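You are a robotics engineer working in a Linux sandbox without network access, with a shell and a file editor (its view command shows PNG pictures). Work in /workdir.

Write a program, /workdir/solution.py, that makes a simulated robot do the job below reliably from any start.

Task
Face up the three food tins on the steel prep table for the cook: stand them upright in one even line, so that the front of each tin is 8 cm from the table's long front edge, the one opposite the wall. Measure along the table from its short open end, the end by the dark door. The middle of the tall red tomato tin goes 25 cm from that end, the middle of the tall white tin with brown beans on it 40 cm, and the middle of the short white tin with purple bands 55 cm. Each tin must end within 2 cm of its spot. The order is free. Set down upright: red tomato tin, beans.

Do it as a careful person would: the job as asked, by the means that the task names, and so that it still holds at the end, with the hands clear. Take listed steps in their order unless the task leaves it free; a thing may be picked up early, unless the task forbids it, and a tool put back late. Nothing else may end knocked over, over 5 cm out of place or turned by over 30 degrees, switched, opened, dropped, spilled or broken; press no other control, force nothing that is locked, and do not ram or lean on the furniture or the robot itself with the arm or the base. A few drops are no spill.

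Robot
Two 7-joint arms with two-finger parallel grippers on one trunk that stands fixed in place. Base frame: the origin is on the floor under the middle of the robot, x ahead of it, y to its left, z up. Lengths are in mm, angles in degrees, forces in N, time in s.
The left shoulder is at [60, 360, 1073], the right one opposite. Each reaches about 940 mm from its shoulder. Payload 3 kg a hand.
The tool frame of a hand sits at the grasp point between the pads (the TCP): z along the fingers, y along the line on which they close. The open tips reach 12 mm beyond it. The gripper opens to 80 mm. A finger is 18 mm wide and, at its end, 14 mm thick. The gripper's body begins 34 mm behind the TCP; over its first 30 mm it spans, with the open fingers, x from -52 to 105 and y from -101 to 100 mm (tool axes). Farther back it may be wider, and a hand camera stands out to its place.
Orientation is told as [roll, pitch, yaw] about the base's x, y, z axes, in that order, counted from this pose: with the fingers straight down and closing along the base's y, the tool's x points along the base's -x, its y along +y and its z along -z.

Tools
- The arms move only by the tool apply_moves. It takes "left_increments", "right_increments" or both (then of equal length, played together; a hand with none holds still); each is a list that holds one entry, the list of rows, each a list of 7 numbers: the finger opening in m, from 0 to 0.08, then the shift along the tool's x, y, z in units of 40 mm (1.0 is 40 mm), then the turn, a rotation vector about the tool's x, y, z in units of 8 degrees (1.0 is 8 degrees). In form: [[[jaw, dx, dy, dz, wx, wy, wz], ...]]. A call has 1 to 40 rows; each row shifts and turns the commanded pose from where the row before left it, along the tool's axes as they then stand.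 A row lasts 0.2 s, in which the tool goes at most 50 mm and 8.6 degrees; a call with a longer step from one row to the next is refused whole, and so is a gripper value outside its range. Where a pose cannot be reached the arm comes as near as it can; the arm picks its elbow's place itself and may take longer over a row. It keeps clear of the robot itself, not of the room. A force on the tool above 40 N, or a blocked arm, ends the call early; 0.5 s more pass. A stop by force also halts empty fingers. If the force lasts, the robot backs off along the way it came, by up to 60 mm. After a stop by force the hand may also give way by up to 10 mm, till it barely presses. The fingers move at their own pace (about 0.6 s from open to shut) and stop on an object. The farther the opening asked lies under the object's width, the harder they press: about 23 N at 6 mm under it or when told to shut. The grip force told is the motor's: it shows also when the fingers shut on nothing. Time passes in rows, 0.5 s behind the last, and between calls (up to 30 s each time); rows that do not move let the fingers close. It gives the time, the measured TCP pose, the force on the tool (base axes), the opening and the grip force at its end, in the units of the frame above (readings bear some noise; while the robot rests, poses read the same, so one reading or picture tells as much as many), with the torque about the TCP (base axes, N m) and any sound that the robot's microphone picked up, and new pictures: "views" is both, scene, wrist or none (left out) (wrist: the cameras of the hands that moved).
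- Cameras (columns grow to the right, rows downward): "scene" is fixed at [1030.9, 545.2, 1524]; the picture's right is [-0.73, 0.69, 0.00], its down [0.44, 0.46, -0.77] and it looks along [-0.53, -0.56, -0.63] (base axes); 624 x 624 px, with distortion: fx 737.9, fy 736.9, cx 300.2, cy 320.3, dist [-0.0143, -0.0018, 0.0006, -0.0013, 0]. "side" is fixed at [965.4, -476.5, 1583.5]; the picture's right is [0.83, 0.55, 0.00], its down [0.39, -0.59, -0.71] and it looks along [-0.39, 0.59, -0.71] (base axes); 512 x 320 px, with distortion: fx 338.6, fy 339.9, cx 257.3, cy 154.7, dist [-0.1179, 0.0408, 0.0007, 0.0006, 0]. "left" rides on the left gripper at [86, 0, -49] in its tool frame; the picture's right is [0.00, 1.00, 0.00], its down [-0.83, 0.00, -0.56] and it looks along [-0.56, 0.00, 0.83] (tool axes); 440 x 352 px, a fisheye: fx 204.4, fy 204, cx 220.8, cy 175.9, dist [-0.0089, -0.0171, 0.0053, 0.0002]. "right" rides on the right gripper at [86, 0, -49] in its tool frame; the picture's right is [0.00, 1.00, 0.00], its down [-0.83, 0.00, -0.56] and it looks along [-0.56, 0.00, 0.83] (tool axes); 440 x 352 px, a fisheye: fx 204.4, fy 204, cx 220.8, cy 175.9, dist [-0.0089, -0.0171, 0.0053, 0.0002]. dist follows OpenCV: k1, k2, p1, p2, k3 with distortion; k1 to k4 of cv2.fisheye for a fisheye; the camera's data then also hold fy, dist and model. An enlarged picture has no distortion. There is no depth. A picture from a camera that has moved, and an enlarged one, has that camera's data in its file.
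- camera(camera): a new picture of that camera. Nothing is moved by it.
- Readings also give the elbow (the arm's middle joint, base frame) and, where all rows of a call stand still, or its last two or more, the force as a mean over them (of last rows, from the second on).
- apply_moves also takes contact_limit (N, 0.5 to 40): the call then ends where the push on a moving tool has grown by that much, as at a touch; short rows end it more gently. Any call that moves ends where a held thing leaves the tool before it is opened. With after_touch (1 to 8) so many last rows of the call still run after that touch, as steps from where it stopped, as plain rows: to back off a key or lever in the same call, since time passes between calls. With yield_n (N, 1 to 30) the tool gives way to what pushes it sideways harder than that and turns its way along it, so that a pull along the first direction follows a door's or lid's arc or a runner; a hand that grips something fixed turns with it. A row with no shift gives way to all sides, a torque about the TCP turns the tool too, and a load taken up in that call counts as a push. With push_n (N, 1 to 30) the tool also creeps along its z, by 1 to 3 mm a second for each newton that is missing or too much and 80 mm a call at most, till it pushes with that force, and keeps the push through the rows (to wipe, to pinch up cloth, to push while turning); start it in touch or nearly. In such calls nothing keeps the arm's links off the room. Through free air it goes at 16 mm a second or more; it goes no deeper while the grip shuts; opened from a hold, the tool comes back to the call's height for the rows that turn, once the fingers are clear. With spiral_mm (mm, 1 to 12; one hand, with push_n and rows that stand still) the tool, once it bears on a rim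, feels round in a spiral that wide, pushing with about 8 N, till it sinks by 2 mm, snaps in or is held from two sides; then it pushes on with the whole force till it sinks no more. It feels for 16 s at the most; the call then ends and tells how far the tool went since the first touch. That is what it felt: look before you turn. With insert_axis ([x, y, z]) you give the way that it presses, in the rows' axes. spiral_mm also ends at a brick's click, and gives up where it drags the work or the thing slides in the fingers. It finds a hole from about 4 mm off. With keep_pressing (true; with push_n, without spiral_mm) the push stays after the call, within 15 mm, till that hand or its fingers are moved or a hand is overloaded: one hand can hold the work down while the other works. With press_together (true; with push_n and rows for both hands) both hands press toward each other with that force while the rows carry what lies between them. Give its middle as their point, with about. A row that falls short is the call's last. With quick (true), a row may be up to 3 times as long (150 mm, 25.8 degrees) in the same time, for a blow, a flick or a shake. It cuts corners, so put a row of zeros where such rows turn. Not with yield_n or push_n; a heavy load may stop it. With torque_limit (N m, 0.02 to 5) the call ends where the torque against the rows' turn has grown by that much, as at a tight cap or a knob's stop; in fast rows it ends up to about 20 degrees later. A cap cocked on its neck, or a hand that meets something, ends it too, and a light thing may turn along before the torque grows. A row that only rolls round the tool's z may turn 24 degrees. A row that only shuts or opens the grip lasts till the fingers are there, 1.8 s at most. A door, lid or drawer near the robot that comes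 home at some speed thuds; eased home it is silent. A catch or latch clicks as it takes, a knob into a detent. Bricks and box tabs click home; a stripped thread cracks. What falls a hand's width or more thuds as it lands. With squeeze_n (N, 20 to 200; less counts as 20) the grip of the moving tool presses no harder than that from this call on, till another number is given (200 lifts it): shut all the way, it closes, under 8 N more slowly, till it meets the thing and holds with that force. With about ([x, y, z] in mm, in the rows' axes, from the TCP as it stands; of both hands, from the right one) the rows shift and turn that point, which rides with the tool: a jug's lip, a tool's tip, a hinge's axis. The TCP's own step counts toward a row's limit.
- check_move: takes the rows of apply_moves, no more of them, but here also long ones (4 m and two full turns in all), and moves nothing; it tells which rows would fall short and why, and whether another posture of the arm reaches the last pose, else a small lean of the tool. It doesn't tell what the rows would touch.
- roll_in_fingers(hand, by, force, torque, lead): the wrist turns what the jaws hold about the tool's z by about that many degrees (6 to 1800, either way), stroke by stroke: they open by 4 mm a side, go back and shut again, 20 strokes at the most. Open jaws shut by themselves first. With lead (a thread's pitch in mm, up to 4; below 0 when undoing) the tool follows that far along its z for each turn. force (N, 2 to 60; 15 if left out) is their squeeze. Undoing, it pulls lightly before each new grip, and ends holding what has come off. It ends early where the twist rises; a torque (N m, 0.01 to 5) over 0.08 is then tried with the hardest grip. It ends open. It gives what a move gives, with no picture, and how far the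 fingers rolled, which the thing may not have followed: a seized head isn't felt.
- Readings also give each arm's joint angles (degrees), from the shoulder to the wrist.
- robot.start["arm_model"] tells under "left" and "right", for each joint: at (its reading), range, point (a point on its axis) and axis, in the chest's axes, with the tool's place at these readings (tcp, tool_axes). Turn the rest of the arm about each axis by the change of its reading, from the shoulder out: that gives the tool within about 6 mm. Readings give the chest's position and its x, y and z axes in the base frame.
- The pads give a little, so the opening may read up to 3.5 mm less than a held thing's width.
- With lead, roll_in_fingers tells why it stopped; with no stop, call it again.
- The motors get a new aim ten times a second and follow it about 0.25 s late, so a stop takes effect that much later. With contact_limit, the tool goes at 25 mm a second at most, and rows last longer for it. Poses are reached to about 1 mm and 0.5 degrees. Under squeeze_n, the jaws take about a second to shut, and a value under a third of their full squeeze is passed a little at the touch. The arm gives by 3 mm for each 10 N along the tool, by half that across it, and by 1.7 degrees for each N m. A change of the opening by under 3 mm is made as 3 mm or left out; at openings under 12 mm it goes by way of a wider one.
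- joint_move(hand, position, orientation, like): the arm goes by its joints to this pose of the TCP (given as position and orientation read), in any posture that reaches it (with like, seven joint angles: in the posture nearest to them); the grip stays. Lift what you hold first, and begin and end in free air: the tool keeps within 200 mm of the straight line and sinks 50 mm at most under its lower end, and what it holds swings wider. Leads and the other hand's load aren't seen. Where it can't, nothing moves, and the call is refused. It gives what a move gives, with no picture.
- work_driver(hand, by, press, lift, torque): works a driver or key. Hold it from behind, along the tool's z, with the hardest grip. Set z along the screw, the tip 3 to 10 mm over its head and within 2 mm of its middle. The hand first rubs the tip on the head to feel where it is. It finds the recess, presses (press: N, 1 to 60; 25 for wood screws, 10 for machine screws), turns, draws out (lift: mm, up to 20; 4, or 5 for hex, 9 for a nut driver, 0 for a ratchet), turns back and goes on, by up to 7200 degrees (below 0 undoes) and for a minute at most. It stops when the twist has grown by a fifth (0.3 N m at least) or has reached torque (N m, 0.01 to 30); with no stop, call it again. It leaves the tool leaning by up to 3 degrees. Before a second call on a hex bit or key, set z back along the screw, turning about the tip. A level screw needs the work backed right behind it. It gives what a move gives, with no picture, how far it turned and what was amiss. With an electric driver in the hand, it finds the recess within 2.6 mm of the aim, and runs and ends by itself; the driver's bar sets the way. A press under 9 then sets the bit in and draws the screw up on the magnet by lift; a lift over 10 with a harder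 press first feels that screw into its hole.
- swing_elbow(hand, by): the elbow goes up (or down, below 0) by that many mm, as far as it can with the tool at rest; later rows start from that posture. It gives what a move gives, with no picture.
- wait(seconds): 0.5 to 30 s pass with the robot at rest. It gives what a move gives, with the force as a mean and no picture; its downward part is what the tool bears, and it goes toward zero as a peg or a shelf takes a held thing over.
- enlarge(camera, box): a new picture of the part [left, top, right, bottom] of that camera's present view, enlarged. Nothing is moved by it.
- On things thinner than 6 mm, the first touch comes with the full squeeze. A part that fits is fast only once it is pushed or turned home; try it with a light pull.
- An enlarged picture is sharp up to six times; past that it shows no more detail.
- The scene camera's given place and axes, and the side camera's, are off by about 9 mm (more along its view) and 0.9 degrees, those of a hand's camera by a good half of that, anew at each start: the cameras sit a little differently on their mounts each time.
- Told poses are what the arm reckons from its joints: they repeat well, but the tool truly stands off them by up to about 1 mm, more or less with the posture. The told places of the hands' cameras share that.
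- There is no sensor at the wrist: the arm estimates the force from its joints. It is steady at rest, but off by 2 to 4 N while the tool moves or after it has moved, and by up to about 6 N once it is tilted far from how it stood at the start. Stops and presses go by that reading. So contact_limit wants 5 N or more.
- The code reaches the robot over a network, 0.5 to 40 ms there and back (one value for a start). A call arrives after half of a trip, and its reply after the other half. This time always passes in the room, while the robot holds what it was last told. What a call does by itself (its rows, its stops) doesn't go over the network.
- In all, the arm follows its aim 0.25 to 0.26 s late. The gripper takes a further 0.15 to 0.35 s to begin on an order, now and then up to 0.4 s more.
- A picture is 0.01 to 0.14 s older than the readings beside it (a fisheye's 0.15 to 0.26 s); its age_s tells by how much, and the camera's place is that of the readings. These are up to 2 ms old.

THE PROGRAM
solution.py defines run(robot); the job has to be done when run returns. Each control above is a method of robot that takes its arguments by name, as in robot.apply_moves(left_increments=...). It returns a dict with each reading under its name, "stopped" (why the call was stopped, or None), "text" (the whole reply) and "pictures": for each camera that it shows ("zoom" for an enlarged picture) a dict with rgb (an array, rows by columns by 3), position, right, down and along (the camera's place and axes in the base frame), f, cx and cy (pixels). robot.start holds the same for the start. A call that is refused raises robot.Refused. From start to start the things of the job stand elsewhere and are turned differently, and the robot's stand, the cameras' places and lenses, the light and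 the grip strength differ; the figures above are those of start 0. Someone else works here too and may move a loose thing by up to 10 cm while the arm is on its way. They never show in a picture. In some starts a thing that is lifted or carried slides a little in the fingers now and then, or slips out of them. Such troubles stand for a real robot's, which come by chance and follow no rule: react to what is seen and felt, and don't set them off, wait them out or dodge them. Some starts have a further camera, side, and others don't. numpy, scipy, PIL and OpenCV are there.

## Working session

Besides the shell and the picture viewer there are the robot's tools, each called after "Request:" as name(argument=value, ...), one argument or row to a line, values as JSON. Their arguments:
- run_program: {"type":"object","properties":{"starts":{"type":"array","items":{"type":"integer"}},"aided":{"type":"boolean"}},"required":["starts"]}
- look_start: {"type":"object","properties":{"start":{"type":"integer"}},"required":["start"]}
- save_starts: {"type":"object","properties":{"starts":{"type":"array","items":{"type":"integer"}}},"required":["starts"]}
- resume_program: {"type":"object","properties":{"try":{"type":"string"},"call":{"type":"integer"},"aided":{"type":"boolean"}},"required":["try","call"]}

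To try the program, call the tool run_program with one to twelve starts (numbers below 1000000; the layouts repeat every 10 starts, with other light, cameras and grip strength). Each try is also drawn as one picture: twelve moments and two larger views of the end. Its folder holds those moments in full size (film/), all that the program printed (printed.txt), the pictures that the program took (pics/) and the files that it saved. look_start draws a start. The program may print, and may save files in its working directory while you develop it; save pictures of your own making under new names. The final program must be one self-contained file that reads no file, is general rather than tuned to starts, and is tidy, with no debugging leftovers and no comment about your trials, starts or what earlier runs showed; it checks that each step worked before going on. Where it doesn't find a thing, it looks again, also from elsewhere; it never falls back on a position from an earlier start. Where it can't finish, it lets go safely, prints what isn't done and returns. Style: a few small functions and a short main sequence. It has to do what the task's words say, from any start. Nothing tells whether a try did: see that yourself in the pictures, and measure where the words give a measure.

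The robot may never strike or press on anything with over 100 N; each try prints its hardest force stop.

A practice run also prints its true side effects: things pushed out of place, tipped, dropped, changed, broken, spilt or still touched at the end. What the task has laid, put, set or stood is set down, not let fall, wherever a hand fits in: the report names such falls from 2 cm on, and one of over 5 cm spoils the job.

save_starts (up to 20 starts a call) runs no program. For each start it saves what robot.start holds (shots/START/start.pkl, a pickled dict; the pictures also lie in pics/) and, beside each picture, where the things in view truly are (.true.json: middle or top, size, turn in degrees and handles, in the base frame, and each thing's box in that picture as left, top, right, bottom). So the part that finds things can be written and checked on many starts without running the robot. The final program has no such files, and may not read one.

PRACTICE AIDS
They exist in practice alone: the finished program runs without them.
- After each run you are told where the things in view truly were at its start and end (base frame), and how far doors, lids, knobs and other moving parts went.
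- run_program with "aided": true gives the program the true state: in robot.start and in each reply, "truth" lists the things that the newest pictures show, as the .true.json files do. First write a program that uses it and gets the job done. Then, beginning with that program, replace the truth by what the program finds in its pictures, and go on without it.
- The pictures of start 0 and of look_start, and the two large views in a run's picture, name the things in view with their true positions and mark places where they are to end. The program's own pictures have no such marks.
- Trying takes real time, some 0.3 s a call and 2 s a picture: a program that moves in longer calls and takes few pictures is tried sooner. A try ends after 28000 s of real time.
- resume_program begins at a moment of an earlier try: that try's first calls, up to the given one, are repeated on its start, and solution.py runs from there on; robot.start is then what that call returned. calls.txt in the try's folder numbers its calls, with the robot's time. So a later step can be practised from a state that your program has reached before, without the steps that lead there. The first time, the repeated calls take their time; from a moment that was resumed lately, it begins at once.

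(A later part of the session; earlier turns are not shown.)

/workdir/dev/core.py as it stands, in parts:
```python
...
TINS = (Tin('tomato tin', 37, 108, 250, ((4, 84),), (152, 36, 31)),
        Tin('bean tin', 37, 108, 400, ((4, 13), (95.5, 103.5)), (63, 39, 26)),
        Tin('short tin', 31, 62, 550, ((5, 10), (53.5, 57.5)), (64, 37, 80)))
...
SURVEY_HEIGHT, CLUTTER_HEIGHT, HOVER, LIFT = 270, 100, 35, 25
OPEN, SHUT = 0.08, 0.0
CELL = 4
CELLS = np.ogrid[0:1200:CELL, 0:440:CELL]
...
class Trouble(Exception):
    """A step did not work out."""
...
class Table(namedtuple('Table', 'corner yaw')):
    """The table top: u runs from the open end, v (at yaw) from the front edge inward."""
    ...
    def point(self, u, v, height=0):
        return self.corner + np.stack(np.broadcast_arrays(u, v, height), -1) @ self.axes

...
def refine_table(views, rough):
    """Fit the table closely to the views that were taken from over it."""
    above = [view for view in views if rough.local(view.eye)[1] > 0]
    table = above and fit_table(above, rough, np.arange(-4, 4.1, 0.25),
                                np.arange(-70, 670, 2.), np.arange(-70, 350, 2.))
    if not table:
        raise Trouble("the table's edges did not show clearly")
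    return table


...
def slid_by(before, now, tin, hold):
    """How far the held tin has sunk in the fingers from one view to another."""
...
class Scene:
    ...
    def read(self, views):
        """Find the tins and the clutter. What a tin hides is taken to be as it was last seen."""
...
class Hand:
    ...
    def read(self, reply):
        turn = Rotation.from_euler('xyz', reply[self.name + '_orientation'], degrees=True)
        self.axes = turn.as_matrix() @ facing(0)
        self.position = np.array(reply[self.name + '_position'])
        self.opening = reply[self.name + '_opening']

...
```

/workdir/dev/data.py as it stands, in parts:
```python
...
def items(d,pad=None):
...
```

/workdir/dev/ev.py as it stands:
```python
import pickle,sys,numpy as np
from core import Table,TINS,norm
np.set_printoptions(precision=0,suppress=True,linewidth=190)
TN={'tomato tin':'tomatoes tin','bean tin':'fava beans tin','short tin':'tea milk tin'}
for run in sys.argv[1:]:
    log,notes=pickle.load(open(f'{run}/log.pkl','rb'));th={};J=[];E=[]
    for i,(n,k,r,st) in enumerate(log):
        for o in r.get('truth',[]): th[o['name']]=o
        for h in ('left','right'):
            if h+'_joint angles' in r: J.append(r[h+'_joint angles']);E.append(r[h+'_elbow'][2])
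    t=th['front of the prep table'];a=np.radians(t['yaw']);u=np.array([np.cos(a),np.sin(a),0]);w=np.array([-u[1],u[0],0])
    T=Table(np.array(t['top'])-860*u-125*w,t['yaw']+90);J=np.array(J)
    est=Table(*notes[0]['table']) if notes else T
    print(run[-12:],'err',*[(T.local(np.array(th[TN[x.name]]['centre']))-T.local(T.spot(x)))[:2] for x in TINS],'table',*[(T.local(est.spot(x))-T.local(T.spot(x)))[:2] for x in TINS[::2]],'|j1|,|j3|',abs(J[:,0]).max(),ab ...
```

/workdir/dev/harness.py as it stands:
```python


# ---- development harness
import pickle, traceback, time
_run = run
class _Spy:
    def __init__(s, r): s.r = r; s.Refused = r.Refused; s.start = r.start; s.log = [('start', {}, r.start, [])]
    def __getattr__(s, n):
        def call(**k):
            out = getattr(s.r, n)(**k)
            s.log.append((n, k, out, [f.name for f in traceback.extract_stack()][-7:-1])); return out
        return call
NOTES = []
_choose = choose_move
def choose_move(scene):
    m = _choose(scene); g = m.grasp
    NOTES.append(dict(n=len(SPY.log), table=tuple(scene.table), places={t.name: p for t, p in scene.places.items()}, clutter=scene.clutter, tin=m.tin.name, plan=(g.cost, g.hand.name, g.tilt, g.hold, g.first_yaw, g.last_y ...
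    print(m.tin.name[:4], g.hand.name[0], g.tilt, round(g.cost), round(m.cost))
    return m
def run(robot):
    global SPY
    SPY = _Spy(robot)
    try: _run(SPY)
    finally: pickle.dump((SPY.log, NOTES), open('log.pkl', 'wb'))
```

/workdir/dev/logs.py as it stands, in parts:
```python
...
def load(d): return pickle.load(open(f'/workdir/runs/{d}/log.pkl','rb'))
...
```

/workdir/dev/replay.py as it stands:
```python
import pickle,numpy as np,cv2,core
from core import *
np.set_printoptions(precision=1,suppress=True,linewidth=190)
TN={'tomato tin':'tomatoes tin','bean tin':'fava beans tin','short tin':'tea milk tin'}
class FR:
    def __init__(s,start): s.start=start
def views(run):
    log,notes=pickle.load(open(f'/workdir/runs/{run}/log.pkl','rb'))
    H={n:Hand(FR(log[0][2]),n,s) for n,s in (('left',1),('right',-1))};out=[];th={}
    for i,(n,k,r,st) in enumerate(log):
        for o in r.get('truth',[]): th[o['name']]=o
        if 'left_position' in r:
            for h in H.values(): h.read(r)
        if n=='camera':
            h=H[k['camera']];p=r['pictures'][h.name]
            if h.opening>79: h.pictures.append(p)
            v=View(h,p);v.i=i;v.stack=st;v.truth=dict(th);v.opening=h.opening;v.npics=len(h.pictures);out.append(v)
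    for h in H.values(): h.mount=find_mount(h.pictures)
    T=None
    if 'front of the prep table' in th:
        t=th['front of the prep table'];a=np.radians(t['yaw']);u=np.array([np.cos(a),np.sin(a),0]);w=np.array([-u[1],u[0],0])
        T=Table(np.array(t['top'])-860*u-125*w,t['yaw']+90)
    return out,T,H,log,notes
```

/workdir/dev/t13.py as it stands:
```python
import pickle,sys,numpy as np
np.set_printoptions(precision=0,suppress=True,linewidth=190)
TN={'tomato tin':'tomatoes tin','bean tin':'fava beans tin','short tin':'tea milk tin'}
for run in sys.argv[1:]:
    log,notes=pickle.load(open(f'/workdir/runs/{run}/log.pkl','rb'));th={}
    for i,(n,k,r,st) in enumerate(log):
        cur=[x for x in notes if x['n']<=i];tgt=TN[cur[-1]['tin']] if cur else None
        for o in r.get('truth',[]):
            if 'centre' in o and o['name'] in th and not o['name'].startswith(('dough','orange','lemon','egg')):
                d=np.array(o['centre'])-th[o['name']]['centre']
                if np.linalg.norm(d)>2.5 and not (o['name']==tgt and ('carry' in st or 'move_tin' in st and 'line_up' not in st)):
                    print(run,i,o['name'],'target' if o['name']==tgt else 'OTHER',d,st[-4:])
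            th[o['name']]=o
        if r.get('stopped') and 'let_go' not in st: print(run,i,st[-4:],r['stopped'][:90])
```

View /workdir/runs/007_start27/film.png

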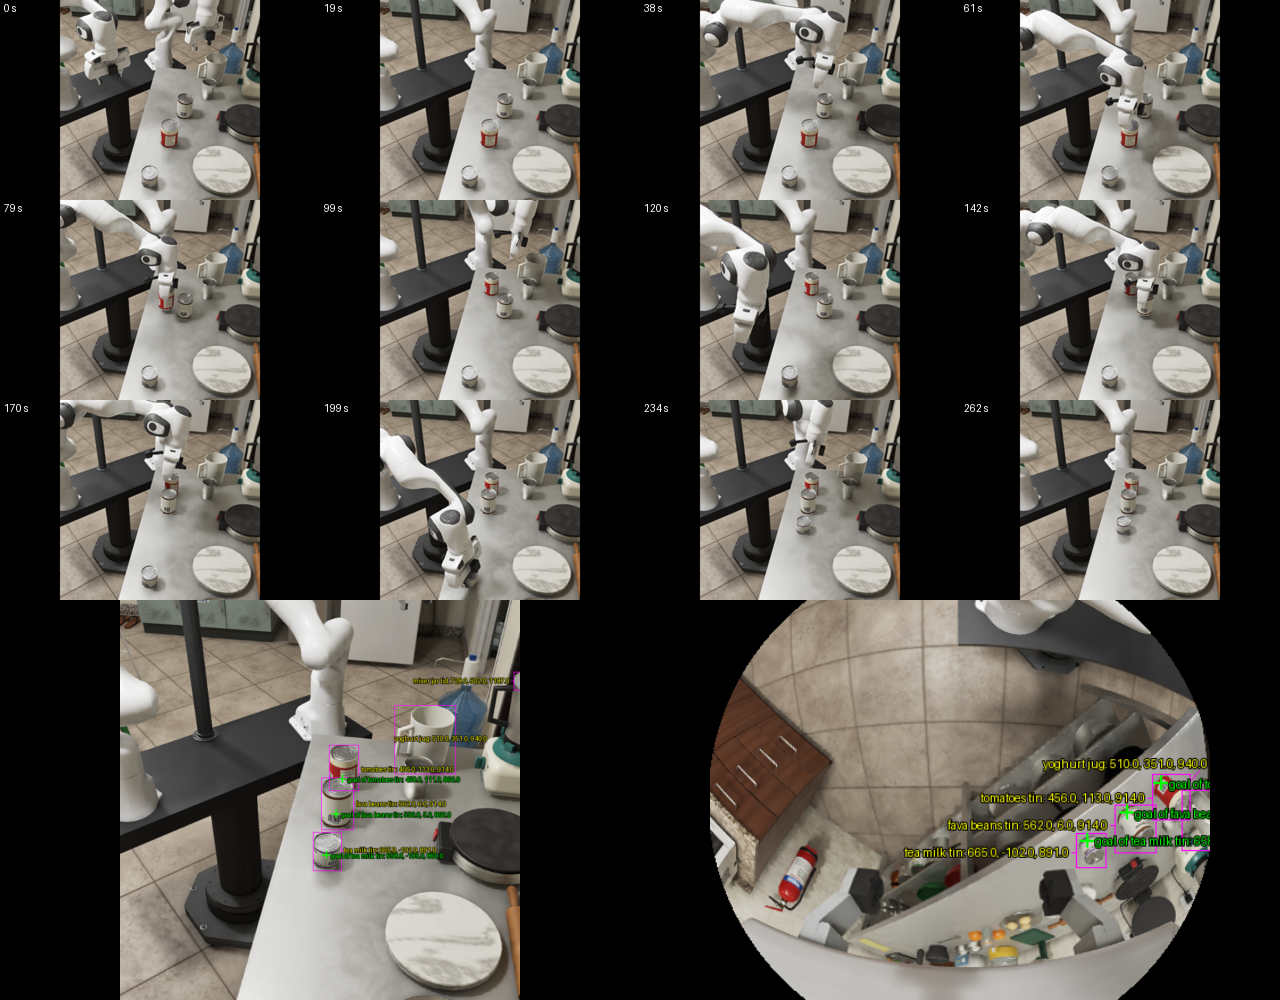

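```bash
cd /workdir/dev && python ev.py ../runs/006_* | cut -c1-100
```

```text
/006_start20 err [32. 19.] [ 17. 126.] [242. -12.] table [2. 3.] [3. 4.] |j1|,|j3| 33.1 19.2 j7 -17.
/006_start21 err [3. 4.] [3. 4.] [4. 3.] table [3. 2.] [4. 3.] |j1|,|j3| 145.4 123.1 j7 -64.8 86.5 e
/006_start22 err [5. 4.] [6. 4.] [5. 6.] table [5. 3.] [5. 4.] |j1|,|j3| 121.3 112.7 j7 -70.5 78.6 e
/006_start23 err [5. 2.] [5. 1.] [5. 1.] table [5. 1.] [5. 1.] |j1|,|j3| 30.5 51.1 j7 -65.2 72.3 elb
/006_start24 err [6. 2.] [7. 0.] [6. 1.] table [6. 0.] [6. 1.] |j1|,|j3| 144.2 120.9 j7 -72.8 81.1 e
/006_start25 err [3. 5.] [4. 5.] [4. 6.] table [3. 5.] [3. 6.] |j1|,|j3| 164.0 119.4 j7 -62.9 91.2 e
/006_start26 err [3. 6.] [4. 7.] [4. 7.] table [4. 6.] [4. 6.] |j1|,|j3| 59.3 64.9 j7 -58.4 40.1 elb
/006_start27 err [3. 6.] [3. 7.] [5. 6.] table [3. 5.] [3. 6.] |j1|,|j3| 40.5 61.0 j7 -70.4 80.4 elb
/006_start28 err [5. 2.] [5. 4.] [5. 4.] table [5. 3.] [5. 5.] |j1|,|j3| 142.0 106.8 j7 -103.8 84.3 
/006_start29 err [1. 3.] [3. 3.] [5. 3.] table [3. 3.] [3. 4.] |j1|,|j3| 145.2 119.7 j7 -66.3 83.2 e
```

```bash
cd /workdir/dev && python - <<'EOF'
s=open('core.py').read()
s=s.replace('''        raise Trouble("the table's edges did not show clearly")
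    return table
''','''        raise Trouble("the table's edges did not show clearly")
    return Table(table.point(-EDGE_INSET, -EDGE_INSET), table.yaw)
''')
s=s.replace('''OPEN, SHUT = 0.08, 0.0
''','''EDGE_INSET = 3.5  # the steel's colour ends this far inside the top's edges
OPEN, SHUT = 0.08, 0.0
''')
open('core.py','w').write(s)
EOF
cat core.py harness.py > ../solution.py
```

```text
(no output)
```

Request:
run_program(
  starts=[30,31,32,33,34,35,36,37,38,39,21,25],
  aided=true,
)

```text
start 30: the program ran to its end; ended at 524 s after 346 calls; force stops 0; side effects: none; picture: runs/008_start30/film.png
truly, at the start (base frame, mm): tomatoes tin middle [736.0, -96.0, 914.0], turned -155.0 degrees; front of the prep table top [705.0, -300.0, 860.0], turned -90.0 degrees; fava beans tin middle [823.0, 143.0, 914.0], turned 115.0 degrees; tea milk tin middle [679.0, -232.0, 891.0], turned 93.0 degrees
truly, at the end (base frame, mm): tomatoes tin middle [697.0, 308.0, 914.0], turned -118.0 degrees; front of the prep table top [705.0, -300.0, 860.0], turned -90.0 degrees; fava beans tin middle [699.0, 157.0, 914.0], turned 158.0 degrees; tea milk tin middle [692.0, 7.0, 891.0], turned 132.0 degrees
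truly, parts that move: mixer speed knob turns from 0 (shut) to 135 (open) degrees: 0 at the start, 0 to 0 on the way, 0 at the end; roti maker switch turns from -8 (shut) to 8 (open) degrees: -8 at the start, -8 to -8 on the way, -8 at the end; roti maker lid turns from 0 (shut) to 100 (open) degrees: 100 at the start, 100 to 100 on the way, 100 at the end
toma l 20 29 57
Looking again: the tomato tin slides in the fingers
toma l 0 14 22
Looking again: the tomato tin is not where it was seen
toma l 0 13 22
bean l 15 27 339
Looking again: stopped in row 3 (left hand): the held thing left the tool; the commanded pose is now the measured one
bean l 10 24 330
shor r 0 15 632
Looking again: the short tin slides in the fingers
shor r 0 15 627
All three tins stand in line.

start 31: the program ran to its end; ended at 371 s after 267 calls; force stops 0; side effects: none; picture: runs/008_start31/film.png
truly, at the start (base frame, mm): tomatoes tin middle [771.0, -43.0, 914.0], turned 167.0 degrees; front of the prep table top [923.0, -279.0, 860.0], turned -45.0 degrees; fava beans tin middle [666.0, 91.0, 914.0], turned -39.0 degrees; tea milk tin middle [851.0, -173.0, 891.0], turned -48.0 degrees; steel tumbler middle [636.0, 283.0, 910.0], turned -45.0 degrees; yoghurt jug middle [545.0, 386.0, 940.0], turned -105.0 degrees; mixer jar lid middle [764.0, 537.0, 1187.0], turned -135.0 degrees; mixer speed knob middle [696.0, 470.0, 922.0], turned to 0.0 degrees (shut 0.0, open 135.0); mixer jar middle [746.0, 520.0, 1083.0], turned -135.0 degrees; roti maker switch middle [808.0, 182.0, 888.0], turned to -8.0 degrees (shut -8.0, open 8.0); mixer grinder middle [764.0, 537.0, 939.0], turned -45.0 degrees; roti maker middle [925.0, 274.0, 902.0], turned -45.0 degrees
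truly, at the end (base frame, mm): tomatoes tin middle [482.0, 147.0, 914.0], turned -166.0 degrees; front of the prep table top [923.0, -279.0, 860.0], turned -45.0 degrees; fava beans tin middle [590.0, 43.0, 914.0], turned -30.0 degrees; tea milk tin middle [690.0, -69.0, 891.0], turned 16.0 degrees; yoghurt jug middle [545.0, 386.0, 940.0], turned -105.0 degrees
truly, parts that move: mixer speed knob turns from 0 (shut) to 135 (open) degrees: 0 at the start, 0 to 0 on the way, 0 at the end; roti maker switch turns from -8 (shut) to 8 (open) degrees: -8 at the start, -8 to -8 on the way, -8 at the end
toma r 10 22 53
Looking again: the tomato tin slides in the fingers
toma l 0 11 14
bean r 0 18 323
Looking again: the bean tin slides in the fingers
bean r 5 21 330
shor r 15 30 643
All three tins stand in line.

start 32: the program ran to its end; ended at 329 s after 234 calls; force stops 0; side effects: none; picture: runs/008_start32/film.png
truly, at the start (base frame, mm): tomatoes tin middle [803.0, -136.0, 914.0], turned 112.0 degrees; front of the prep table top [852.0, -279.0, 860.0], turned -45.0 degrees; fava beans tin middle [614.0, 107.0, 914.0], turned -124.0 degrees; tea milk tin middle [907.0, -279.0, 891.0], turned 103.0 degrees; steel tumbler middle [566.0, 283.0, 910.0], turned -45.0 degrees; mixer jar lid middle [693.0, 537.0, 1187.0], turned -135.0 degrees; mixer jar middle [675.0, 520.0, 1083.0], turned -135.0 degrees; yoghurt jug middle [474.0, 386.0, 940.0], turned -105.0 degrees; roti maker switch middle [737.0, 182.0, 888.0], turned to -8.0 degrees (shut -8.0, open 8.0); mixer speed knob middle [625.0, 470.0, 922.0], turned to 0.0 degrees (shut 0.0, open 135.0); roti maker middle [854.0, 274.0, 902.0], turned -45.0 degrees; mixer grinder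 middle [693.0, 537.0, 939.0], turned -45.0 degrees; roti maker lid middle [964.0, 384.0, 1066.0], turned to 100.0 degrees (shut 0.0, open 100.0)
truly, at the end (base frame, mm): tomatoes tin middle [417.0, 146.0, 914.0], turned 151.0 degrees; front of the prep table top [852.0, -279.0, 860.0], turned -45.0 degrees; fava beans tin middle [522.0, 37.0, 914.0], turned -92.0 degrees; tea milk tin middle [623.0, -74.0, 891.0], turned 163.0 degrees; yoghurt jug middle [474.0, 386.0, 940.0], turned -105.0 degrees; mixer jar lid middle [693.0, 537.0, 1187.0], turned -135.0 degrees; mixer jar middle [675.0, 520.0, 1083.0], turned -135.0 degrees
truly, parts that move: roti maker switch turns from -8 (shut) to 8 (open) degrees: -8 at the start, -8 to -8 on the way, -8 at the end; mixer speed knob turns from 0 (shut) to 135 (open) degrees: 0 at the start, 0 to 0 on the way, 0 at the end; roti maker lid turns from 0 (shut) to 100 (open) degrees: 100 at the start, 100 to 100 on the way, 100 at the end
toma r 10 22 55
bean r 0 17 326
Looking again: the bean tin is not where it was seen
bean l 0 23 333
shor r 30 40 665
All three tins stand in line.

start 33: the program ran to its end; ended at 274 s after 198 calls; force stops 0; side effects: none; picture: runs/008_start33/film.png
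truly, at the start (base frame, mm): tomatoes tin middle [682.0, -110.0, 914.0], turned -152.0 degrees; front of the prep table top [817.0, -314.0, 860.0], turned -45.0 degrees; fava beans tin middle [566.0, 94.0, 914.0], turned 27.0 degrees; tea milk tin middle [794.0, -268.0, 891.0], turned -35.0 degrees; mixer jar lid middle [657.0, 502.0, 1187.0], turned -135.0 degrees; steel tumbler middle [530.0, 248.0, 910.0], turned -45.0 degrees; roti maker switch middle [701.0, 147.0, 888.0], turned to -8.0 degrees (shut -8.0, open 8.0); mixer jar middle [640.0, 485.0, 1083.0], turned -135.0 degrees; roti maker lid middle [929.0, 349.0, 1066.0], turned to 100.0 degrees (shut 0.0, open 100.0); roti maker middle [818.0, 239.0, 902.0], turned -45.0 degrees; mixer speed knob middle [590.0, 435.0, 922.0], turned to 0.0 degrees (shut 0.0, open 135.0); yoghurt jug middle [439.0, 351.0, 940.0], turned -105.0 degrees; mixer grinder middle [657.0, 502.0, 939.0], turned -45.0 degrees; cumin jar middle [869.0, 431.0, 1481.0], turned -47.0 degrees; mustard jar middle [916.0, 383.0, 1481.0], turned -51.0 degrees; coriander jar middle [822.0, 477.0, 1481.0], turned -47.0 degrees
truly, at the end (base frame, mm): tomatoes tin middle [378.0, 112.0, 914.0], turned -125.0 degrees; front of the prep table top [817.0, -314.0, 860.0], turned -45.0 degrees; fava beans tin middle [485.0, 7.0, 914.0], turned 63.0 degrees; tea milk tin middle [587.0, -105.0, 891.0], turned 36.0 degrees; mixer jar lid middle [657.0, 502.0, 1187.0], turned -135.0 degrees; yoghurt jug middle [439.0, 351.0, 940.0], turned -105.0 degrees; mixer jar middle [640.0, 485.0, 1083.0], turned -135.0 degrees; mixer speed knob middle [590.0, 435.0, 922.0], turned to 0.0 degrees (shut 0.0, open 135.0)
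truly, parts that move: roti maker switch turns from -8 (shut) to 8 (open) degrees: -8 at the start, -8 to -8 on the way, -8 at the end; roti maker lid turns from 0 (shut) to 100 (open) degrees: 100 at the start, 100 to 100 on the way, 100 at the end; mixer speed knob turns from 0 (shut) to 135 (open) degrees: 0 at the start, 0 to 0 on the way, 0 at the end
toma r 0 13 38
bean r 0 17 326
shor r 0 18 638
All three tins stand in line.

start 34: the program ran to its end; ended at 268 s after 189 calls; force stops 0; side effects: none; picture: runs/008_start34/film.png
truly, at the start (base frame, mm): tomatoes tin middle [735.0, -41.0, 914.0], turned -66.0 degrees; front of the prep table top [923.0, -279.0, 860.0], turned -45.0 degrees; fava beans tin middle [694.0, 87.0, 914.0], turned -178.0 degrees; tea milk tin middle [760.0, -176.0, 891.0], turned -127.0 degrees; steel tumbler middle [636.0, 283.0, 910.0], turned -45.0 degrees; yoghurt jug middle [545.0, 387.0, 940.0], turned -105.0 degrees; roti maker switch middle [807.0, 183.0, 888.0], turned to -8.0 degrees (shut -8.0, open 8.0); mixer jar lid middle [763.0, 538.0, 1187.0], turned -135.0 degrees; mixer jar middle [746.0, 520.0, 1083.0], turned -135.0 degrees; mixer speed knob middle [696.0, 470.0, 922.0], turned to 0.0 degrees (shut 0.0, open 135.0); roti maker middle [924.0, 274.0, 902.0], turned -45.0 degrees; mixer grinder middle [763.0, 538.0, 939.0], turned -45.0 degrees
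truly, at the end (base frame, mm): tomatoes tin middle [484.0, 150.0, 914.0], turned -86.0 degrees; front of the prep table top [923.0, -279.0, 860.0], turned -45.0 degrees; fava beans tin middle [592.0, 45.0, 914.0], turned -162.0 degrees; tea milk tin middle [693.0, -68.0, 891.0], turned -48.0 degrees; yoghurt jug middle [545.0, 387.0, 940.0], turned -105.0 degrees
truly, parts that move: roti maker switch turns from -8 (shut) to 8 (open) degrees: -8 at the start, -8 to -8 on the way, -8 at the end; mixer speed knob turns from 0 (shut) to 135 (open) degrees: 0 at the start, 0 to 0 on the way, 0 at the end
toma r 0 21 44
bean r 10 23 333
shor r 0 18 625
All three tins stand in line.

start 35: the program ran to its end; ended at 450 s after 303 calls; force stops 0; side effects: none; picture: runs/008_start35/film.png
truly, at the start (base frame, mm): tomatoes tin middle [690.0, -162.0, 914.0], turned 122.0 degrees; front of the prep table top [655.0, -350.0, 860.0], turned -90.0 degrees; fava beans tin middle [764.0, 153.0, 914.0], turned -86.0 degrees; tea milk tin middle [667.0, -270.0, 891.0], turned -12.0 degrees; dough ball middle [870.0, -433.0, 881.0]; rolling board middle [910.0, -240.0, 875.0], turned -90.0 degrees; dough ball middle [869.0, -498.0, 882.0]; steel side plate middle [890.0, -465.0, 868.0], turned -90.0 degrees; steel tumbler middle [850.0, 250.0, 910.0], turned -90.0 degrees; dough ball middle [927.0, -464.0, 882.0]
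truly, at the end (base frame, mm): tomatoes tin middle [645.0, 256.0, 914.0], turned 142.0 degrees; front of the prep table top [655.0, -350.0, 860.0], turned -90.0 degrees; fava beans tin middle [647.0, 106.0, 914.0], turned -77.0 degrees; tea milk tin middle [639.0, -44.0, 891.0], turned 30.0 degrees
truly, parts that move: mixer speed knob turns from 0 (shut) to 135 (open) degrees: 0 at the start, 0 to 0 on the way, 0 at the end; roti maker switch turns from -8 (shut) to 8 (open) degrees: -8 at the start, -8 to -8 on the way, -8 at the end
toma l 20 29 55
Looking again: the tomato tin is not where it was seen
toma l 25 32 54
Looking again: stopped in row 5 (left hand): the held thing left the tool; the commanded pose is now the measured one
toma l 10 21 40
Looking again: the tomato tin slides in the fingers
toma l 0 13 16
bean l 0 23 331
shor r 0 15 626
All three tins stand in line.

start 36: the program ran to its end; ended at 262 s after 185 calls; force stops 0; side effects: none; picture: runs/008_start36/film.png
truly, at the start (base frame, mm): tomatoes tin middle [482.0, -588.0, 914.0], turned 151.0 degrees; front of the prep table top [405.0, -750.0, 860.0], turned -90.0 degrees; fava beans tin middle [530.0, -312.0, 914.0], turned -54.0 degrees; tea milk tin middle [426.0, -713.0, 891.0], turned -95.0 degrees; yoghurt jug middle [609.0, -12.0, 940.0], turned -150.0 degrees; steel tumbler middle [600.0, -150.0, 910.0], turned -90.0 degrees; mixer jar lid middle [870.0, -60.0, 1187.0], turned -180.0 degrees; mixer jar middle [845.0, -60.0, 1083.0], turned -180.0 degrees; mixer speed knob middle [774.0, -60.0, 922.0], turned to 0.0 degrees (shut 0.0, open 135.0); roti maker switch middle [650.0, -342.0, 888.0], turned to -8.0 degrees (shut -8.0, open 8.0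); rolling board middle [660.0, -640.0, 875.0], turned -90.0 degrees; mixer grinder middle [870.0, -60.0, 939.0], turned -90.0 degrees
truly, at the end (base frame, mm): tomatoes tin middle [397.0, -138.0, 914.0], turned -162.0 degrees; front of the prep table top [405.0, -750.0, 860.0], turned -90.0 degrees; fava beans tin middle [398.0, -288.0, 914.0], turned -10.0 degrees; tea milk tin middle [392.0, -439.0, 891.0], turned -20.0 degrees
truly, parts that move: mixer speed knob turns from 0 (shut) to 135 (open) degrees: 0 at the start, 0 to 0 on the way, 0 at the end; roti maker switch turns from -8 (shut) to 8 (open) degrees: -8 at the start, -8 to -8 on the way, -8 at the end; roti maker lid turns from 0 (shut) to 100 (open) degrees: 100 at the start, 100 to 100 on the way, 100 at the end
toma r 0 11 40
bean r 0 11 321
shor r 0 13 628
All three tins stand in line.

start 37: the program ran to its end; ended at 487 s after 345 calls; force stops 0; side effects: none; picture: runs/008_start37/film.png
truly, at the start (base frame, mm): tomatoes tin middle [740.0, -127.0, 914.0], turned -172.0 degrees; front of the prep table top [887.0, -315.0, 860.0], turned -45.0 degrees; fava beans tin middle [638.0, 49.0, 914.0], turned -85.0 degrees; tea milk tin middle [859.0, -317.0, 891.0], turned -102.0 degrees; steel tumbler middle [601.0, 247.0, 910.0], turned -45.0 degrees; roti maker switch middle [772.0, 147.0, 888.0], turned to -8.0 degrees (shut -8.0, open 8.0); yoghurt jug middle [510.0, 351.0, 940.0], turned -105.0 degrees; mixer jar lid middle [728.0, 502.0, 1187.0], turned -135.0 degrees; mixer jar middle [711.0, 484.0, 1083.0], turned -135.0 degrees; mixer speed knob middle [661.0, 434.0, 922.0], turned to 0.0 degrees (shut 0.0, open 135.0); roti maker middle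 [889.0, 239.0, 902.0], turned -45.0 degrees; roti maker lid middle [999.0, 349.0, 1066.0], turned to 100.0 degrees (shut 0.0, open 100.0); mixer grinder middle [728.0, 502.0, 939.0], turned -45.0 degrees
truly, at the end (base frame, mm): tomatoes tin middle [450.0, 109.0, 914.0], turned -140.0 degrees; front of the prep table top [887.0, -315.0, 860.0], turned -45.0 degrees; fava beans tin middle [556.0, 10.0, 914.0], turned -45.0 degrees; tea milk tin middle [659.0, -108.0, 891.0], turned -7.0 degrees; yoghurt jug middle [510.0, 351.0, 940.0], turned -105.0 degrees; mixer jar lid middle [728.0, 502.0, 1187.0], turned -135.0 degrees
truly, parts that move: roti maker switch turns from -8 (shut) to 8 (open) degrees: -8 at the start, -8 to -8 on the way, -8 at the end; mixer speed knob turns from 0 (shut) to 135 (open) degrees: 0 at the start, 0 to 0 on the way, 0 at the end; roti maker lid turns from 0 (shut) to 100 (open) degrees: 100 at the start, 100 to 100 on the way, 100 at the end
toma r 0 15 42
Looking again: the tomato tin is not where it was seen
toma r 15 25 50
Looking again: the tomato tin slides in the fingers
toma r 0 14 34
bean r 0 17 324
Looking again: the bean tin slides in the fingers
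shor r 15 30 652
Looking again: the short tin slides in the fingers
shor r 15 30 652
Looking again: the short tin slides in the fingers
shor r 0 18 628
All three tins stand in line.

start 38: the program ran to its end; ended at 313 s after 222 calls; force stops 0; side effects: none; picture: runs/008_start38/film.png
truly, at the start (base frame, mm): tomatoes tin middle [717.0, -87.0, 914.0], turned 114.0 degrees; front of the prep table top [888.0, -314.0, 860.0], turned -45.0 degrees; fava beans tin middle [682.0, 60.0, 914.0], turned 84.0 degrees; tea milk tin middle [785.0, -263.0, 891.0], turned 81.0 degrees; steel tumbler middle [601.0, 248.0, 910.0], turned -45.0 degrees; yoghurt jug middle [510.0, 351.0, 940.0], turned -105.0 degrees; roti maker switch middle [772.0, 147.0, 888.0], turned to -8.0 degrees (shut -8.0, open 8.0); mixer jar lid middle [728.0, 502.0, 1187.0], turned -135.0 degrees; mixer speed knob middle [661.0, 435.0, 922.0], turned to 0.0 degrees (shut 0.0, open 135.0); mixer jar middle [710.0, 485.0, 1083.0], turned -135.0 degrees; roti maker middle [889.0, 239.0, 902.0], turned -45.0 degrees; mixer grinder middle [728.0, 502.0, 939.0], turned -45.0 degrees
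truly, at the end (base frame, mm): tomatoes tin middle [448.0, 108.0, 914.0], turned 97.0 degrees; front of the prep table top [888.0, -314.0, 860.0], turned -45.0 degrees; fava beans tin middle [553.0, 2.0, 914.0], turned 89.0 degrees; tea milk tin middle [654.0, -108.0, 891.0], turned 172.0 degrees; yoghurt jug middle [510.0, 351.0, 940.0], turned -105.0 degrees; mixer jar lid middle [728.0, 502.0, 1187.0], turned -135.0 degrees
truly, parts that move: roti maker switch turns from -8 (shut) to 8 (open) degrees: -8 at the start, -8 to -8 on the way, -8 at the end; mixer speed knob turns from 0 (shut) to 135 (open) degrees: 0 at the start, 0 to 0 on the way, 0 at the end; roti maker lid turns from 0 (shut) to 100 (open) degrees: 100 at the start, 100 to 100 on the way, 100 at the end
toma r 0 16 40
bean r 0 18 330
Looking again: the bean tin is not where it was seen
bean l 0 25 341
shor r 0 18 636
All three tins stand in line.

start 39: the program ran to its end; ended at 328 s after 240 calls; force stops 0; side effects: none; picture: runs/008_start39/film.png
truly, at the start (base frame, mm): tomatoes tin middle [713.0, -43.0, 914.0], turned 17.0 degrees; front of the prep table top [852.0, -279.0, 860.0], turned -45.0 degrees; fava beans tin middle [607.0, 118.0, 914.0], turned 36.0 degrees; tea milk tin middle [845.0, -245.0, 891.0], turned 139.0 degrees; steel tumbler middle [566.0, 283.0, 910.0], turned -45.0 degrees; yoghurt jug middle [474.0, 387.0, 940.0], turned -105.0 degrees; roti maker switch middle [737.0, 183.0, 888.0], turned to -8.0 degrees (shut -8.0, open 8.0); mixer speed knob middle [625.0, 470.0, 922.0], turned to 0.0 degrees (shut 0.0, open 135.0); mixer jar middle [675.0, 520.0, 1083.0], turned -135.0 degrees; mixer jar lid middle [693.0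, 538.0, 1187.0], turned -135.0 degrees; roti maker middle [854.0, 274.0, 902.0], turned -45.0 degrees
truly, at the end (base frame, mm): tomatoes tin middle [411.0, 142.0, 914.0], turned 27.0 degrees; front of the prep table top [852.0, -279.0, 860.0], turned -45.0 degrees; fava beans tin middle [519.0, 37.0, 914.0], turned 81.0 degrees; tea milk tin middle [620.0, -73.0, 891.0], turned -142.0 degrees; yoghurt jug middle [474.0, 387.0, 940.0], turned -105.0 degrees; mixer jar lid middle [693.0, 538.0, 1187.0], turned -135.0 degrees; mixer jar middle [675.0, 520.0, 1083.0], turned -135.0 degrees
truly, parts that move: roti maker switch turns from -8 (shut) to 8 (open) degrees: -8 at the start, -8 to -8 on the way, -8 at the end; mixer speed knob turns from 0 (shut) to 135 (open) degrees: 0 at the start, 0 to 0 on the way, 0 at the end; roti maker lid turns from 0 (shut) to 100 (open) degrees: 100 at the start, 100 to 100 on the way, 100 at the end
toma r 0 14 41
Looking again: the tomato tin slides in the fingers
toma r 0 14 27
bean r 0 17 326
shor r 10 26 644
All three tins stand in line.

start 21: the program ran to its end; ended at 510 s after 354 calls; force stops 0; side effects: none; picture: runs/008_start21/film.png
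truly, at the start (base frame, mm): tomatoes tin middle [771.0, -43.0, 914.0], turned 167.0 degrees; front of the prep table top [923.0, -279.0, 860.0], turned -45.0 degrees; fava beans tin middle [666.0, 91.0, 914.0], turned -39.0 degrees; tea milk tin middle [851.0, -173.0, 891.0], turned -48.0 degrees; steel tumbler middle [636.0, 283.0, 910.0], turned -45.0 degrees; yoghurt jug middle [545.0, 386.0, 940.0], turned -105.0 degrees; roti maker switch middle [808.0, 182.0, 888.0], turned to -8.0 degrees (shut -8.0, open 8.0); mixer speed knob middle [696.0, 470.0, 922.0], turned to 0.0 degrees (shut 0.0, open 135.0); mixer jar middle [746.0, 520.0, 1083.0], turned -135.0 degrees; mixer jar lid middle [764.0, 537.0, 1187.0], turned -135.0 degrees; roti maker middle [925.0, 274.0, 902.0], turned -45.0 degrees; mixer grinder middle [764.0, 537.0, 939.0], turned -45.0 degrees
truly, at the end (base frame, mm): tomatoes tin middle [485.0, 146.0, 914.0], turned -167.0 degrees; front of the prep table top [923.0, -279.0, 860.0], turned -45.0 degrees; fava beans tin middle [592.0, 40.0, 914.0], turned -45.0 degrees; tea milk tin middle [694.0, -70.0, 891.0], turned 54.0 degrees; yoghurt jug middle [545.0, 386.0, 940.0], turned -105.0 degrees
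truly, parts that move: roti maker switch turns from -8 (shut) to 8 (open) degrees: -8 at the start, -8 to -8 on the way, -8 at the end; mixer speed knob turns from 0 (shut) to 135 (open) degrees: 0 at the start, 0 to 0 on the way, 0 at the end
toma r 10 22 56
bean r 5 21 330
Looking again: the bean tin slides in the fingers
bean r 0 20 321
Looking again: the bean tin slides in the fingers
bean r 0 21 321
Looking again: the bean tin slides in the fingers
bean r 0 21 321
shor r 20 33 647
Looking again: the short tin slides in the fingers
shor r 5 22 629
All three tins stand in line.

start 25: the program ran to its end; ended at 335 s after 216 calls; force stops 0; side effects: none; picture: runs/008_start25/film.png
truly, at the start (base frame, mm): tomatoes tin middle [690.0, -162.0, 914.0], turned 122.0 degrees; front of the prep table top [655.0, -350.0, 860.0], turned -90.0 degrees; fava beans tin middle [764.0, 153.0, 914.0], turned -86.0 degrees; tea milk tin middle [667.0, -270.0, 891.0], turned -12.0 degrees; rolling board middle [910.0, -240.0, 875.0], turned -90.0 degrees; steel tumbler middle [850.0, 250.0, 910.0], turned -90.0 degrees
truly, at the end (base frame, mm): tomatoes tin middle [648.0, 260.0, 914.0], turned 147.0 degrees; front of the prep table top [655.0, -350.0, 860.0], turned -90.0 degrees; fava beans tin middle [649.0, 109.0, 914.0], turned -70.0 degrees; tea milk tin middle [643.0, -41.0, 891.0], turned 30.0 degrees
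truly, parts that move: mixer speed knob turns from 0 (shut) to 135 (open) degrees: 0 at the start, 0 to 0 on the way, 0 at the end; roti maker switch turns from -8 (shut) to 8 (open) degrees: -8 at the start, -8 to -8 on the way, -8 at the end
toma l 20 29 73
Looking again: the tomato tin is not where it was seen
toma l 10 21 41
bean l 0 23 330
shor r 0 15 626
All three tins stand in line.
```

```bash
cd /workdir/dev && python ev.py ../runs/008_*; cat > t26.py <<'EOF'
from replay import *
import sys
from multiprocessing import Pool
def one(run):
    V,T,H,log,notes=views(run);out=[];ref={};last={}
    for v in V:
        if 'carry' not in v.stack: continue
        n=[x for x in notes if x['n']<=v.i][-1];tin=[t for t in TINS if t.name==n['tin']][0]
        o=v.truth[TN[tin.name]];c=np.array(o['centre'])-[0,0,tin.height/2];off=(v.position-n['plan'][3]-c)@v.axes;drop=(v.position-n['plan'][3]-c)[2]
        if n['n'] not in ref: ref[n['n']]=(v,drop,off);k=0;continue
        k+=1;d=drop-ref[n['n']][1];e=slid_by(ref[n['n']][0],v,tin,n['plan'][3])
        if abs(d)>3 or e>3 or o['tilt']>2: out.append(f"{run} {v.i} leg{k} {tin.name} lean {n['plan'][2]} drop {d:.0f} est {e:.0f} tilt {o['tilt']} off0 {ref[n['n']][2]} off {off} open {v.opening} z {c[2]:.0f}")
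    return out
if __name__=='__main__':
    cv2.setNumThreads(1)
    with Pool(2) as P: print(*sum(P.map(one,[r.split('/')[-1] for r in sys.argv[1:]]),[]),sep='\n')
EOF
python t26.py ../runs/008_*; python t13.py $(cd ../runs; ls -d 008_*) | cut -c1-170
```

```text
/008_start21 err [-0. -1.] [ 0. -0.] [ 0. -0.] table [ 0. -1.] [ 0. -0.] |j1|,|j3| 54.6 72.9 j7 -57.0 87.1 elbow 1197.7
/008_start25 err [0. 1.] [1. 2.] [1. 2.] table [-0.  2.] [0. 3.] |j1|,|j3| 39.0 38.9 j7 -34.0 76.1 elbow 1234.9
/008_start30 err [2. 0.] [3. 2.] [3. 1.] table [2. 0.] [2. 0.] |j1|,|j3| 46.6 42.5 j7 -38.9 37.0 elbow 1223.0
/008_start31 err [-3. -3.] [-3.  0.] [-3. -2.] table [-3. -2.] [-3. -3.] |j1|,|j3| 56.9 74.5 j7 -53.0 86.8 elbow 1192.0
/008_start32 err [2. 1.] [ 3. -2.] [ 3. -3.] table [3. 0.] [ 3. -2.] |j1|,|j3| 137.0 149.8 j7 -56.7 83.7 elbow 1179.1
/008_start33 err [-2. -1.] [-2.  0.] [-0. -1.] table [-1. -0.] [-1. -0.] |j1|,|j3| 54.4 75.0 j7 -61.7 53.9 elbow 1211.0
/008_start34 err [-4.  1.] [-3.  3.] [-2.  1.] table [-3.  1.] [-3.  1.] |j1|,|j3| 52.9 73.6 j7 -52.7 86.0 elbow 1232.0
/008_start35 err [ 4. -2.] [4. 0.] [ 4. -2.] table [ 4. -2.] [ 4. -2.] |j1|,|j3| 46.7 49.2 j7 -38.8 77.9 elbow 1211.1
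/008_start36 err [-2.  0.] [-2.  1.] [-1.  1.] table [-2. -0.] [-2.  1.] |j1|,|j3| 57.7 54.7 j7 -67.9 38.9 elbow 1315.0
/008_start37 err [ 1. -1.] [-4.  4.] [ 2. -1.] table [2. 0.] [2. 0.] |j1|,|j3| 75.5 95.7 j7 -53.0 58.0 elbow 1194.0
/008_start38 err [ 0. -5.] [-0. -5.] [-1. -6.] table [-0. -5.] [-0. -5.] |j1|,|j3| 55.9 77.5 j7 -65.7 94.7 elbow 1239.0
/008_start39 err [ 0. -6.] [ 1. -4.] [ 0. -4.] table [-0. -4.] [-0. -4.] |j1|,|j3| 59.7 68.1 j7 -60.4 78.7 elbow 1197.9
008_start21 108 leg2 bean tin lean 5 drop 27 est 25 tilt 0 off0 [ 0.7  0.4 -0.3] off [ 14.9  -0.2 -28.5] open 71.4 z 860
008_start21 147 leg1 bean tin lean 0 drop 27 est 27 tilt 0 off0 [-1.1  0.2 -0.1] off [ -0.8   0.  -26.8] open 73.8 z 860
008_start21 189 leg1 bean tin lean 0 drop 27 est 28 tilt 0 off0 [-0.5 -0.6 -0.6] off [ -1.1   0.2 -27.7] open 73.8 z 860
008_start21 276 leg3 short tin lean 20 drop 27 est 29 tilt 0 off0 [ 0.2 -0.5  0.2] off [-10.9  -0.5 -24.1] open 61.2 z 860
008_start30 62 leg5 tomato tin lean 20 drop 26 est 22 tilt 0 off0 [-1.  -0.3 -0.3] off [ -6.2   0.1 -26.1] open 72.8 z 860
008_start30 265 leg1 short tin lean 0 drop 26 est 26 tilt 0 off0 [ 1.7 -0.1 -0.4] off [  0.7   0.4 -26. ] open 61.0 z 860
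008_start31 60 leg5 tomato tin lean 10 drop 27 est 26 tilt 0 off0 [ 0.5 -0.6 -0. ] off [ -3.2   0.  -27.2] open 73.3 z 860
008_start31 141 leg1 bean tin lean 0 drop 21 est 23 tilt 0 off0 [ 1.1  0.3 -0.1] off [ -0.   -0.7 -21.3] open 73.3 z 862
008_start35 137 leg5 tomato tin lean 10 drop 27 est 18 tilt 0 off0 [-1.7 -0.6 -0. ] off [  0.2  -0.2 -27.4] open 73.1 z 860
008_start37 81 leg2 tomato tin lean 15 drop 25 est 13 tilt 0 off0 [-2.3 -0.5 -0.3] off [ 10.1  -0.5 -29.2] open 72.2 z 860
008_start37 183 leg2 bean tin lean 0 drop 27 est 20 tilt 0 off0 [-1.  -0.1 -0.1] off [  6.7   0.  -27.5] open 73.5 z 860
008_start37 222 leg1 short tin lean 15 drop 23 est 23 tilt 0 off0 [-1.5 -0.2  0.2] off [ -7.5  -0.  -22.2] open 61.4 z 862
008_start37 270 leg3 short tin lean 15 drop 26 est 22 tilt 0 off0 [-1.1 -0.2  0.5] off [ -2.9  -0.3 -26.1] open 61.1 z 860
008_start39 57 leg3 tomato tin lean 0 drop 26 est 25 tilt 0 off0 [ 1.3 -0.3  0.1] off [  1.6  -0.8 -26.4] open 73.7 z 860
008_start25 41 tomatoes tin target [ 8. 65.  0.] ['move_tin', 'line_up', 'move', 'step']
008_start30 92 tomatoes tin target [-62.   3.   0.] ['move_tin', 'line_up', 'move', 'step']
008_start30 177 ['move_tin', 'carry', 'move', 'step'] stopped in row 3 (left hand): the held thing left the tool; the commanded pose is now the 
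008_start32 99 fava beans tin target [78. 33.  0.] ['move_tin', 'line_up', 'move', 'step']
008_start35 41 tomatoes tin target [66. 51.  0.] ['move_tin', 'line_up', 'move', 'step']
008_start35 84 ['move_tin', 'carry', 'move', 'step'] stopped in row 5 (left hand): the held thing left the tool; the commanded pose is now the 
008_start37 39 tomatoes tin target [76. 17.  0.] ['move_tin', 'line_up', 'move', 'step']
008_start38 93 fava beans tin target [66. 33.  0.] ['move_tin', 'line_up', 'move', 'step']
```

```bash
cd /workdir/dev && cat > t27.py <<'EOF'
from replay import *
for run,a,b,name in (('008_start30',174,183,'fava beans tin'),('008_start35',82,90,'tomatoes tin'),('008_start37',79,86,'tomatoes tin')):
    log,_=pickle.load(open(f'/workdir/runs/{run}/log.pkl','rb'))
    h='right' if '37' in run else 'left'
    for i in range(a,b):
        n,k,r,st=log[i];o=[x for x in r.get('truth',[]) if x['name']==name]
        if h+'_position' in r: print(run[-2:],i,n,st[-3:],r[h+'_position'],r[h+'_opening'],r[h+'_force'],(o[0]['centre'],o[0]['tilt']) if o else '',(r.get('stopped') or '')[:60])
log,_=pickle.load(open('/workdir/runs/008_start32/log.pkl','rb'))
for i,(n,k,r,st) in enumerate(log):
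    for h in ('left','right'):
        if h+'_increments' in k and abs(r[h+'_joint angles'][0])>75: print(i,h,st[-4:-1],r[h+'_position'],r[h+'_joint angles'])
EOF
python t27.py | cut -c1-230
```

```text
30 174 apply_moves ['carry', 'move', 'step'] [824.5, 142.0, 974.7] 73.6 [0.5, 1.7, -6.2] ([823.0, 142.0, 938.0], 0) 
30 175 wait ['move_tin', 'carry', 'look'] [824.6, 142.0, 975.0] 73.6 [0.1, 1.7, -5.9] ([823.0, 142.0, 939.0], 0) 
30 177 apply_moves ['carry', 'move', 'step'] [765.1, 142.4, 974.9] 31.1 [2.4, 2.6, 0.2] ([811.0, 137.0, 914.0], 0) stopped in row 3 (left hand): the held thing left the tool; 
30 178 apply_moves ['move_tin', 'let_go', 'step'] [764.9, 141.9, 941.2] 0.0 [-0.5, 2.6, 0.0] ([814.0, 137.0, 914.0], 0) 
30 179 apply_moves ['let_go', 'grip', 'step'] [765.1, 142.7, 941.3] 79.7 [0.1, 1.9, 0.0] ([814.0, 137.0, 914.0], 0) 
30 180 apply_moves ['rise', 'move', 'step'] [765.7, 142.2, 1080.6] 79.7 [1.5, 3.1, -0.6] ([814.0, 137.0, 914.0], 0) 
30 181 apply_moves ['travel', 'move', 'step'] [690.7, 446.9, 1129.4] 79.7 [1.9, 1.2, 0.0] ([814.0, 137.0, 914.0], 0) 
30 182 wait ['survey', 'view_from', 'look'] [690.5, 446.5, 1129.9] 79.7 [1.7, 0.8, 0.5] ([814.0, 137.0, 914.0], 0) 
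35 82 wait ['move_tin', 'carry', 'look'] [756.0, -111.7, 979.9] 73.4 [0.8, -1.0, -5.7] ([756.0, -111.0, 939.0], 0) 
35 84 apply_moves ['carry', 'move', 'step'] [707.6, -36.7, 982.8] 0.0 [0.3, 0.8, 0.5] ([725.0, -59.0, 914.0], 0) stopped in row 5 (left hand): the held thing left the tool; 
35 85 apply_moves ['let_go', 'grip', 'step'] [707.7, -37.1, 982.5] 79.8 [-0.8, -0.8, 0.9] ([724.0, -60.0, 914.0], 0) 
35 86 apply_moves ['rise', 'move', 'step'] [707.6, -36.6, 1080.2] 79.8 [-0.4, 0.3, 1.1] ([724.0, -60.0, 914.0], 0) 
35 87 apply_moves ['travel', 'move', 'step'] [639.4, 345.0, 1129.8] 79.8 [-1.6, 0.0, 0.9] ([724.0, -60.0, 914.0], 0) 
35 88 wait ['survey', 'view_from', 'look'] [639.4, 344.9, 1129.8] 79.8 [-1.5, 0.2, 0.6] ([724.0, -60.0, 914.0], 0) 
37 79 apply_moves ['carry', 'move', 'step'] [717.4, -91.9, 975.4] 72.2 [-1.0, -0.5, 4.8] ([733.0, -84.0, 914.0], 0) 
37 80 wait ['move_tin', 'carry', 'look'] [717.5, -91.9, 975.4] 72.2 [-1.0, -0.7, 4.4] ([733.0, -84.0, 914.0], 0) 
37 82 apply_moves ['move_tin', 'let_go', 'step'] [717.3, -92.1, 975.3] 72.2 [0.2, 0.6, 2.7] ([733.0, -84.0, 914.0], 0) stopped in row 3 (right hand): the force on the tool changed
37 83 apply_moves ['let_go', 'grip', 'step'] [717.3, -92.1, 975.3] 80.0 [0.4, 1.2, 2.4] ([733.0, -84.0, 914.0], 0) 
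37 84 apply_moves ['rise', 'move', 'step'] [717.3, -91.4, 1080.1] 80.0 [0.9, 0.2, 0.2] ([733.0, -84.0, 914.0], 0) 
37 85 apply_moves ['park', 'move', 'step'] [301.1, -481.0, 1250.4] 80.0 [1.4, 0.2, 0.1] ([733.0, -84.0, 914.0], 0) 
24 left ['view_from', 'travel', 'move'] [660.1, 23.5, 1128.2] [-113.6, -43.5, 114.3, 68.9, 46.8, 95.8, 52.7]
208 right ['travel', 'park', 'move'] [299.7, -479.1, 1252.0] [-137.0, 69.3, 149.8, 131.6, -30.7, 111.8, 19.0]
```

```bash
cd /workdir/dev && cat > t28.py <<'EOF'
import pickle,sys,numpy as np
from core import TINS
TN={'tomato tin':'tomatoes tin','bean tin':'fava beans tin','short tin':'tea milk tin'}
G={t.name:[] for t in TINS};Z=[];F=[]
for run in sys.argv[1:]:
    log,notes=pickle.load(open(f'{run}/log.pkl','rb'));th={}
    for i,(n,k,r,st) in enumerate(log):
        for o in r.get('truth',[]): th[o['name']]=o
        cur=[x for x in notes if x['n']<=i]
        if not cur: continue
        c=cur[-1];h=c['plan'][1];tin=[t for t in TINS if t.name==c['tin']][0]
        if st[-3:]==['move_tin','grip','step']: G[tin.name].append(r[h+'_opening']);F.append(r[h+'_finger_force'])
        if st[-2:]==['let_go','step']: Z.append((th[TN[tin.name]]['centre'][2]-860-tin.height/2,round(r[h+'_position'][2]-860-c['plan'][3][2]),bool(r['stopped']),r[h+'_force'][2]))
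for k,v in G.items(): print(k,len(v),min(v),max(v))
print('grip force',min(F),max(F))
Z=np.array(Z,float);print(len(Z),'tin above table at release',np.unique(Z[:,0],return_counts=True),'hand',np.unique(Z[:,1],return_counts=True),'touch',Z[:,2].sum(),'fz',Z[:,3].min(),Z[:,3].max())
EOF
python t28.py ../runs/00[678]_*
```

```text
tomato tin 55 73.1 74.0
bean tin 29 73.3 73.9
short tin 30 61.1 61.9
grip force 19.7 44.0
112 tin above table at release (array([0., 1.]), array([111,   1])) hand (array([-9., -1.,  0.,  1., 19., 22., 23., 24., 25., 26., 27., 28.]), array([ 1,  5, 67, 20,  1,  1,  1,  1,  1,  6,  6,  2])) touch 111.0 fz -6.8 2.7
```

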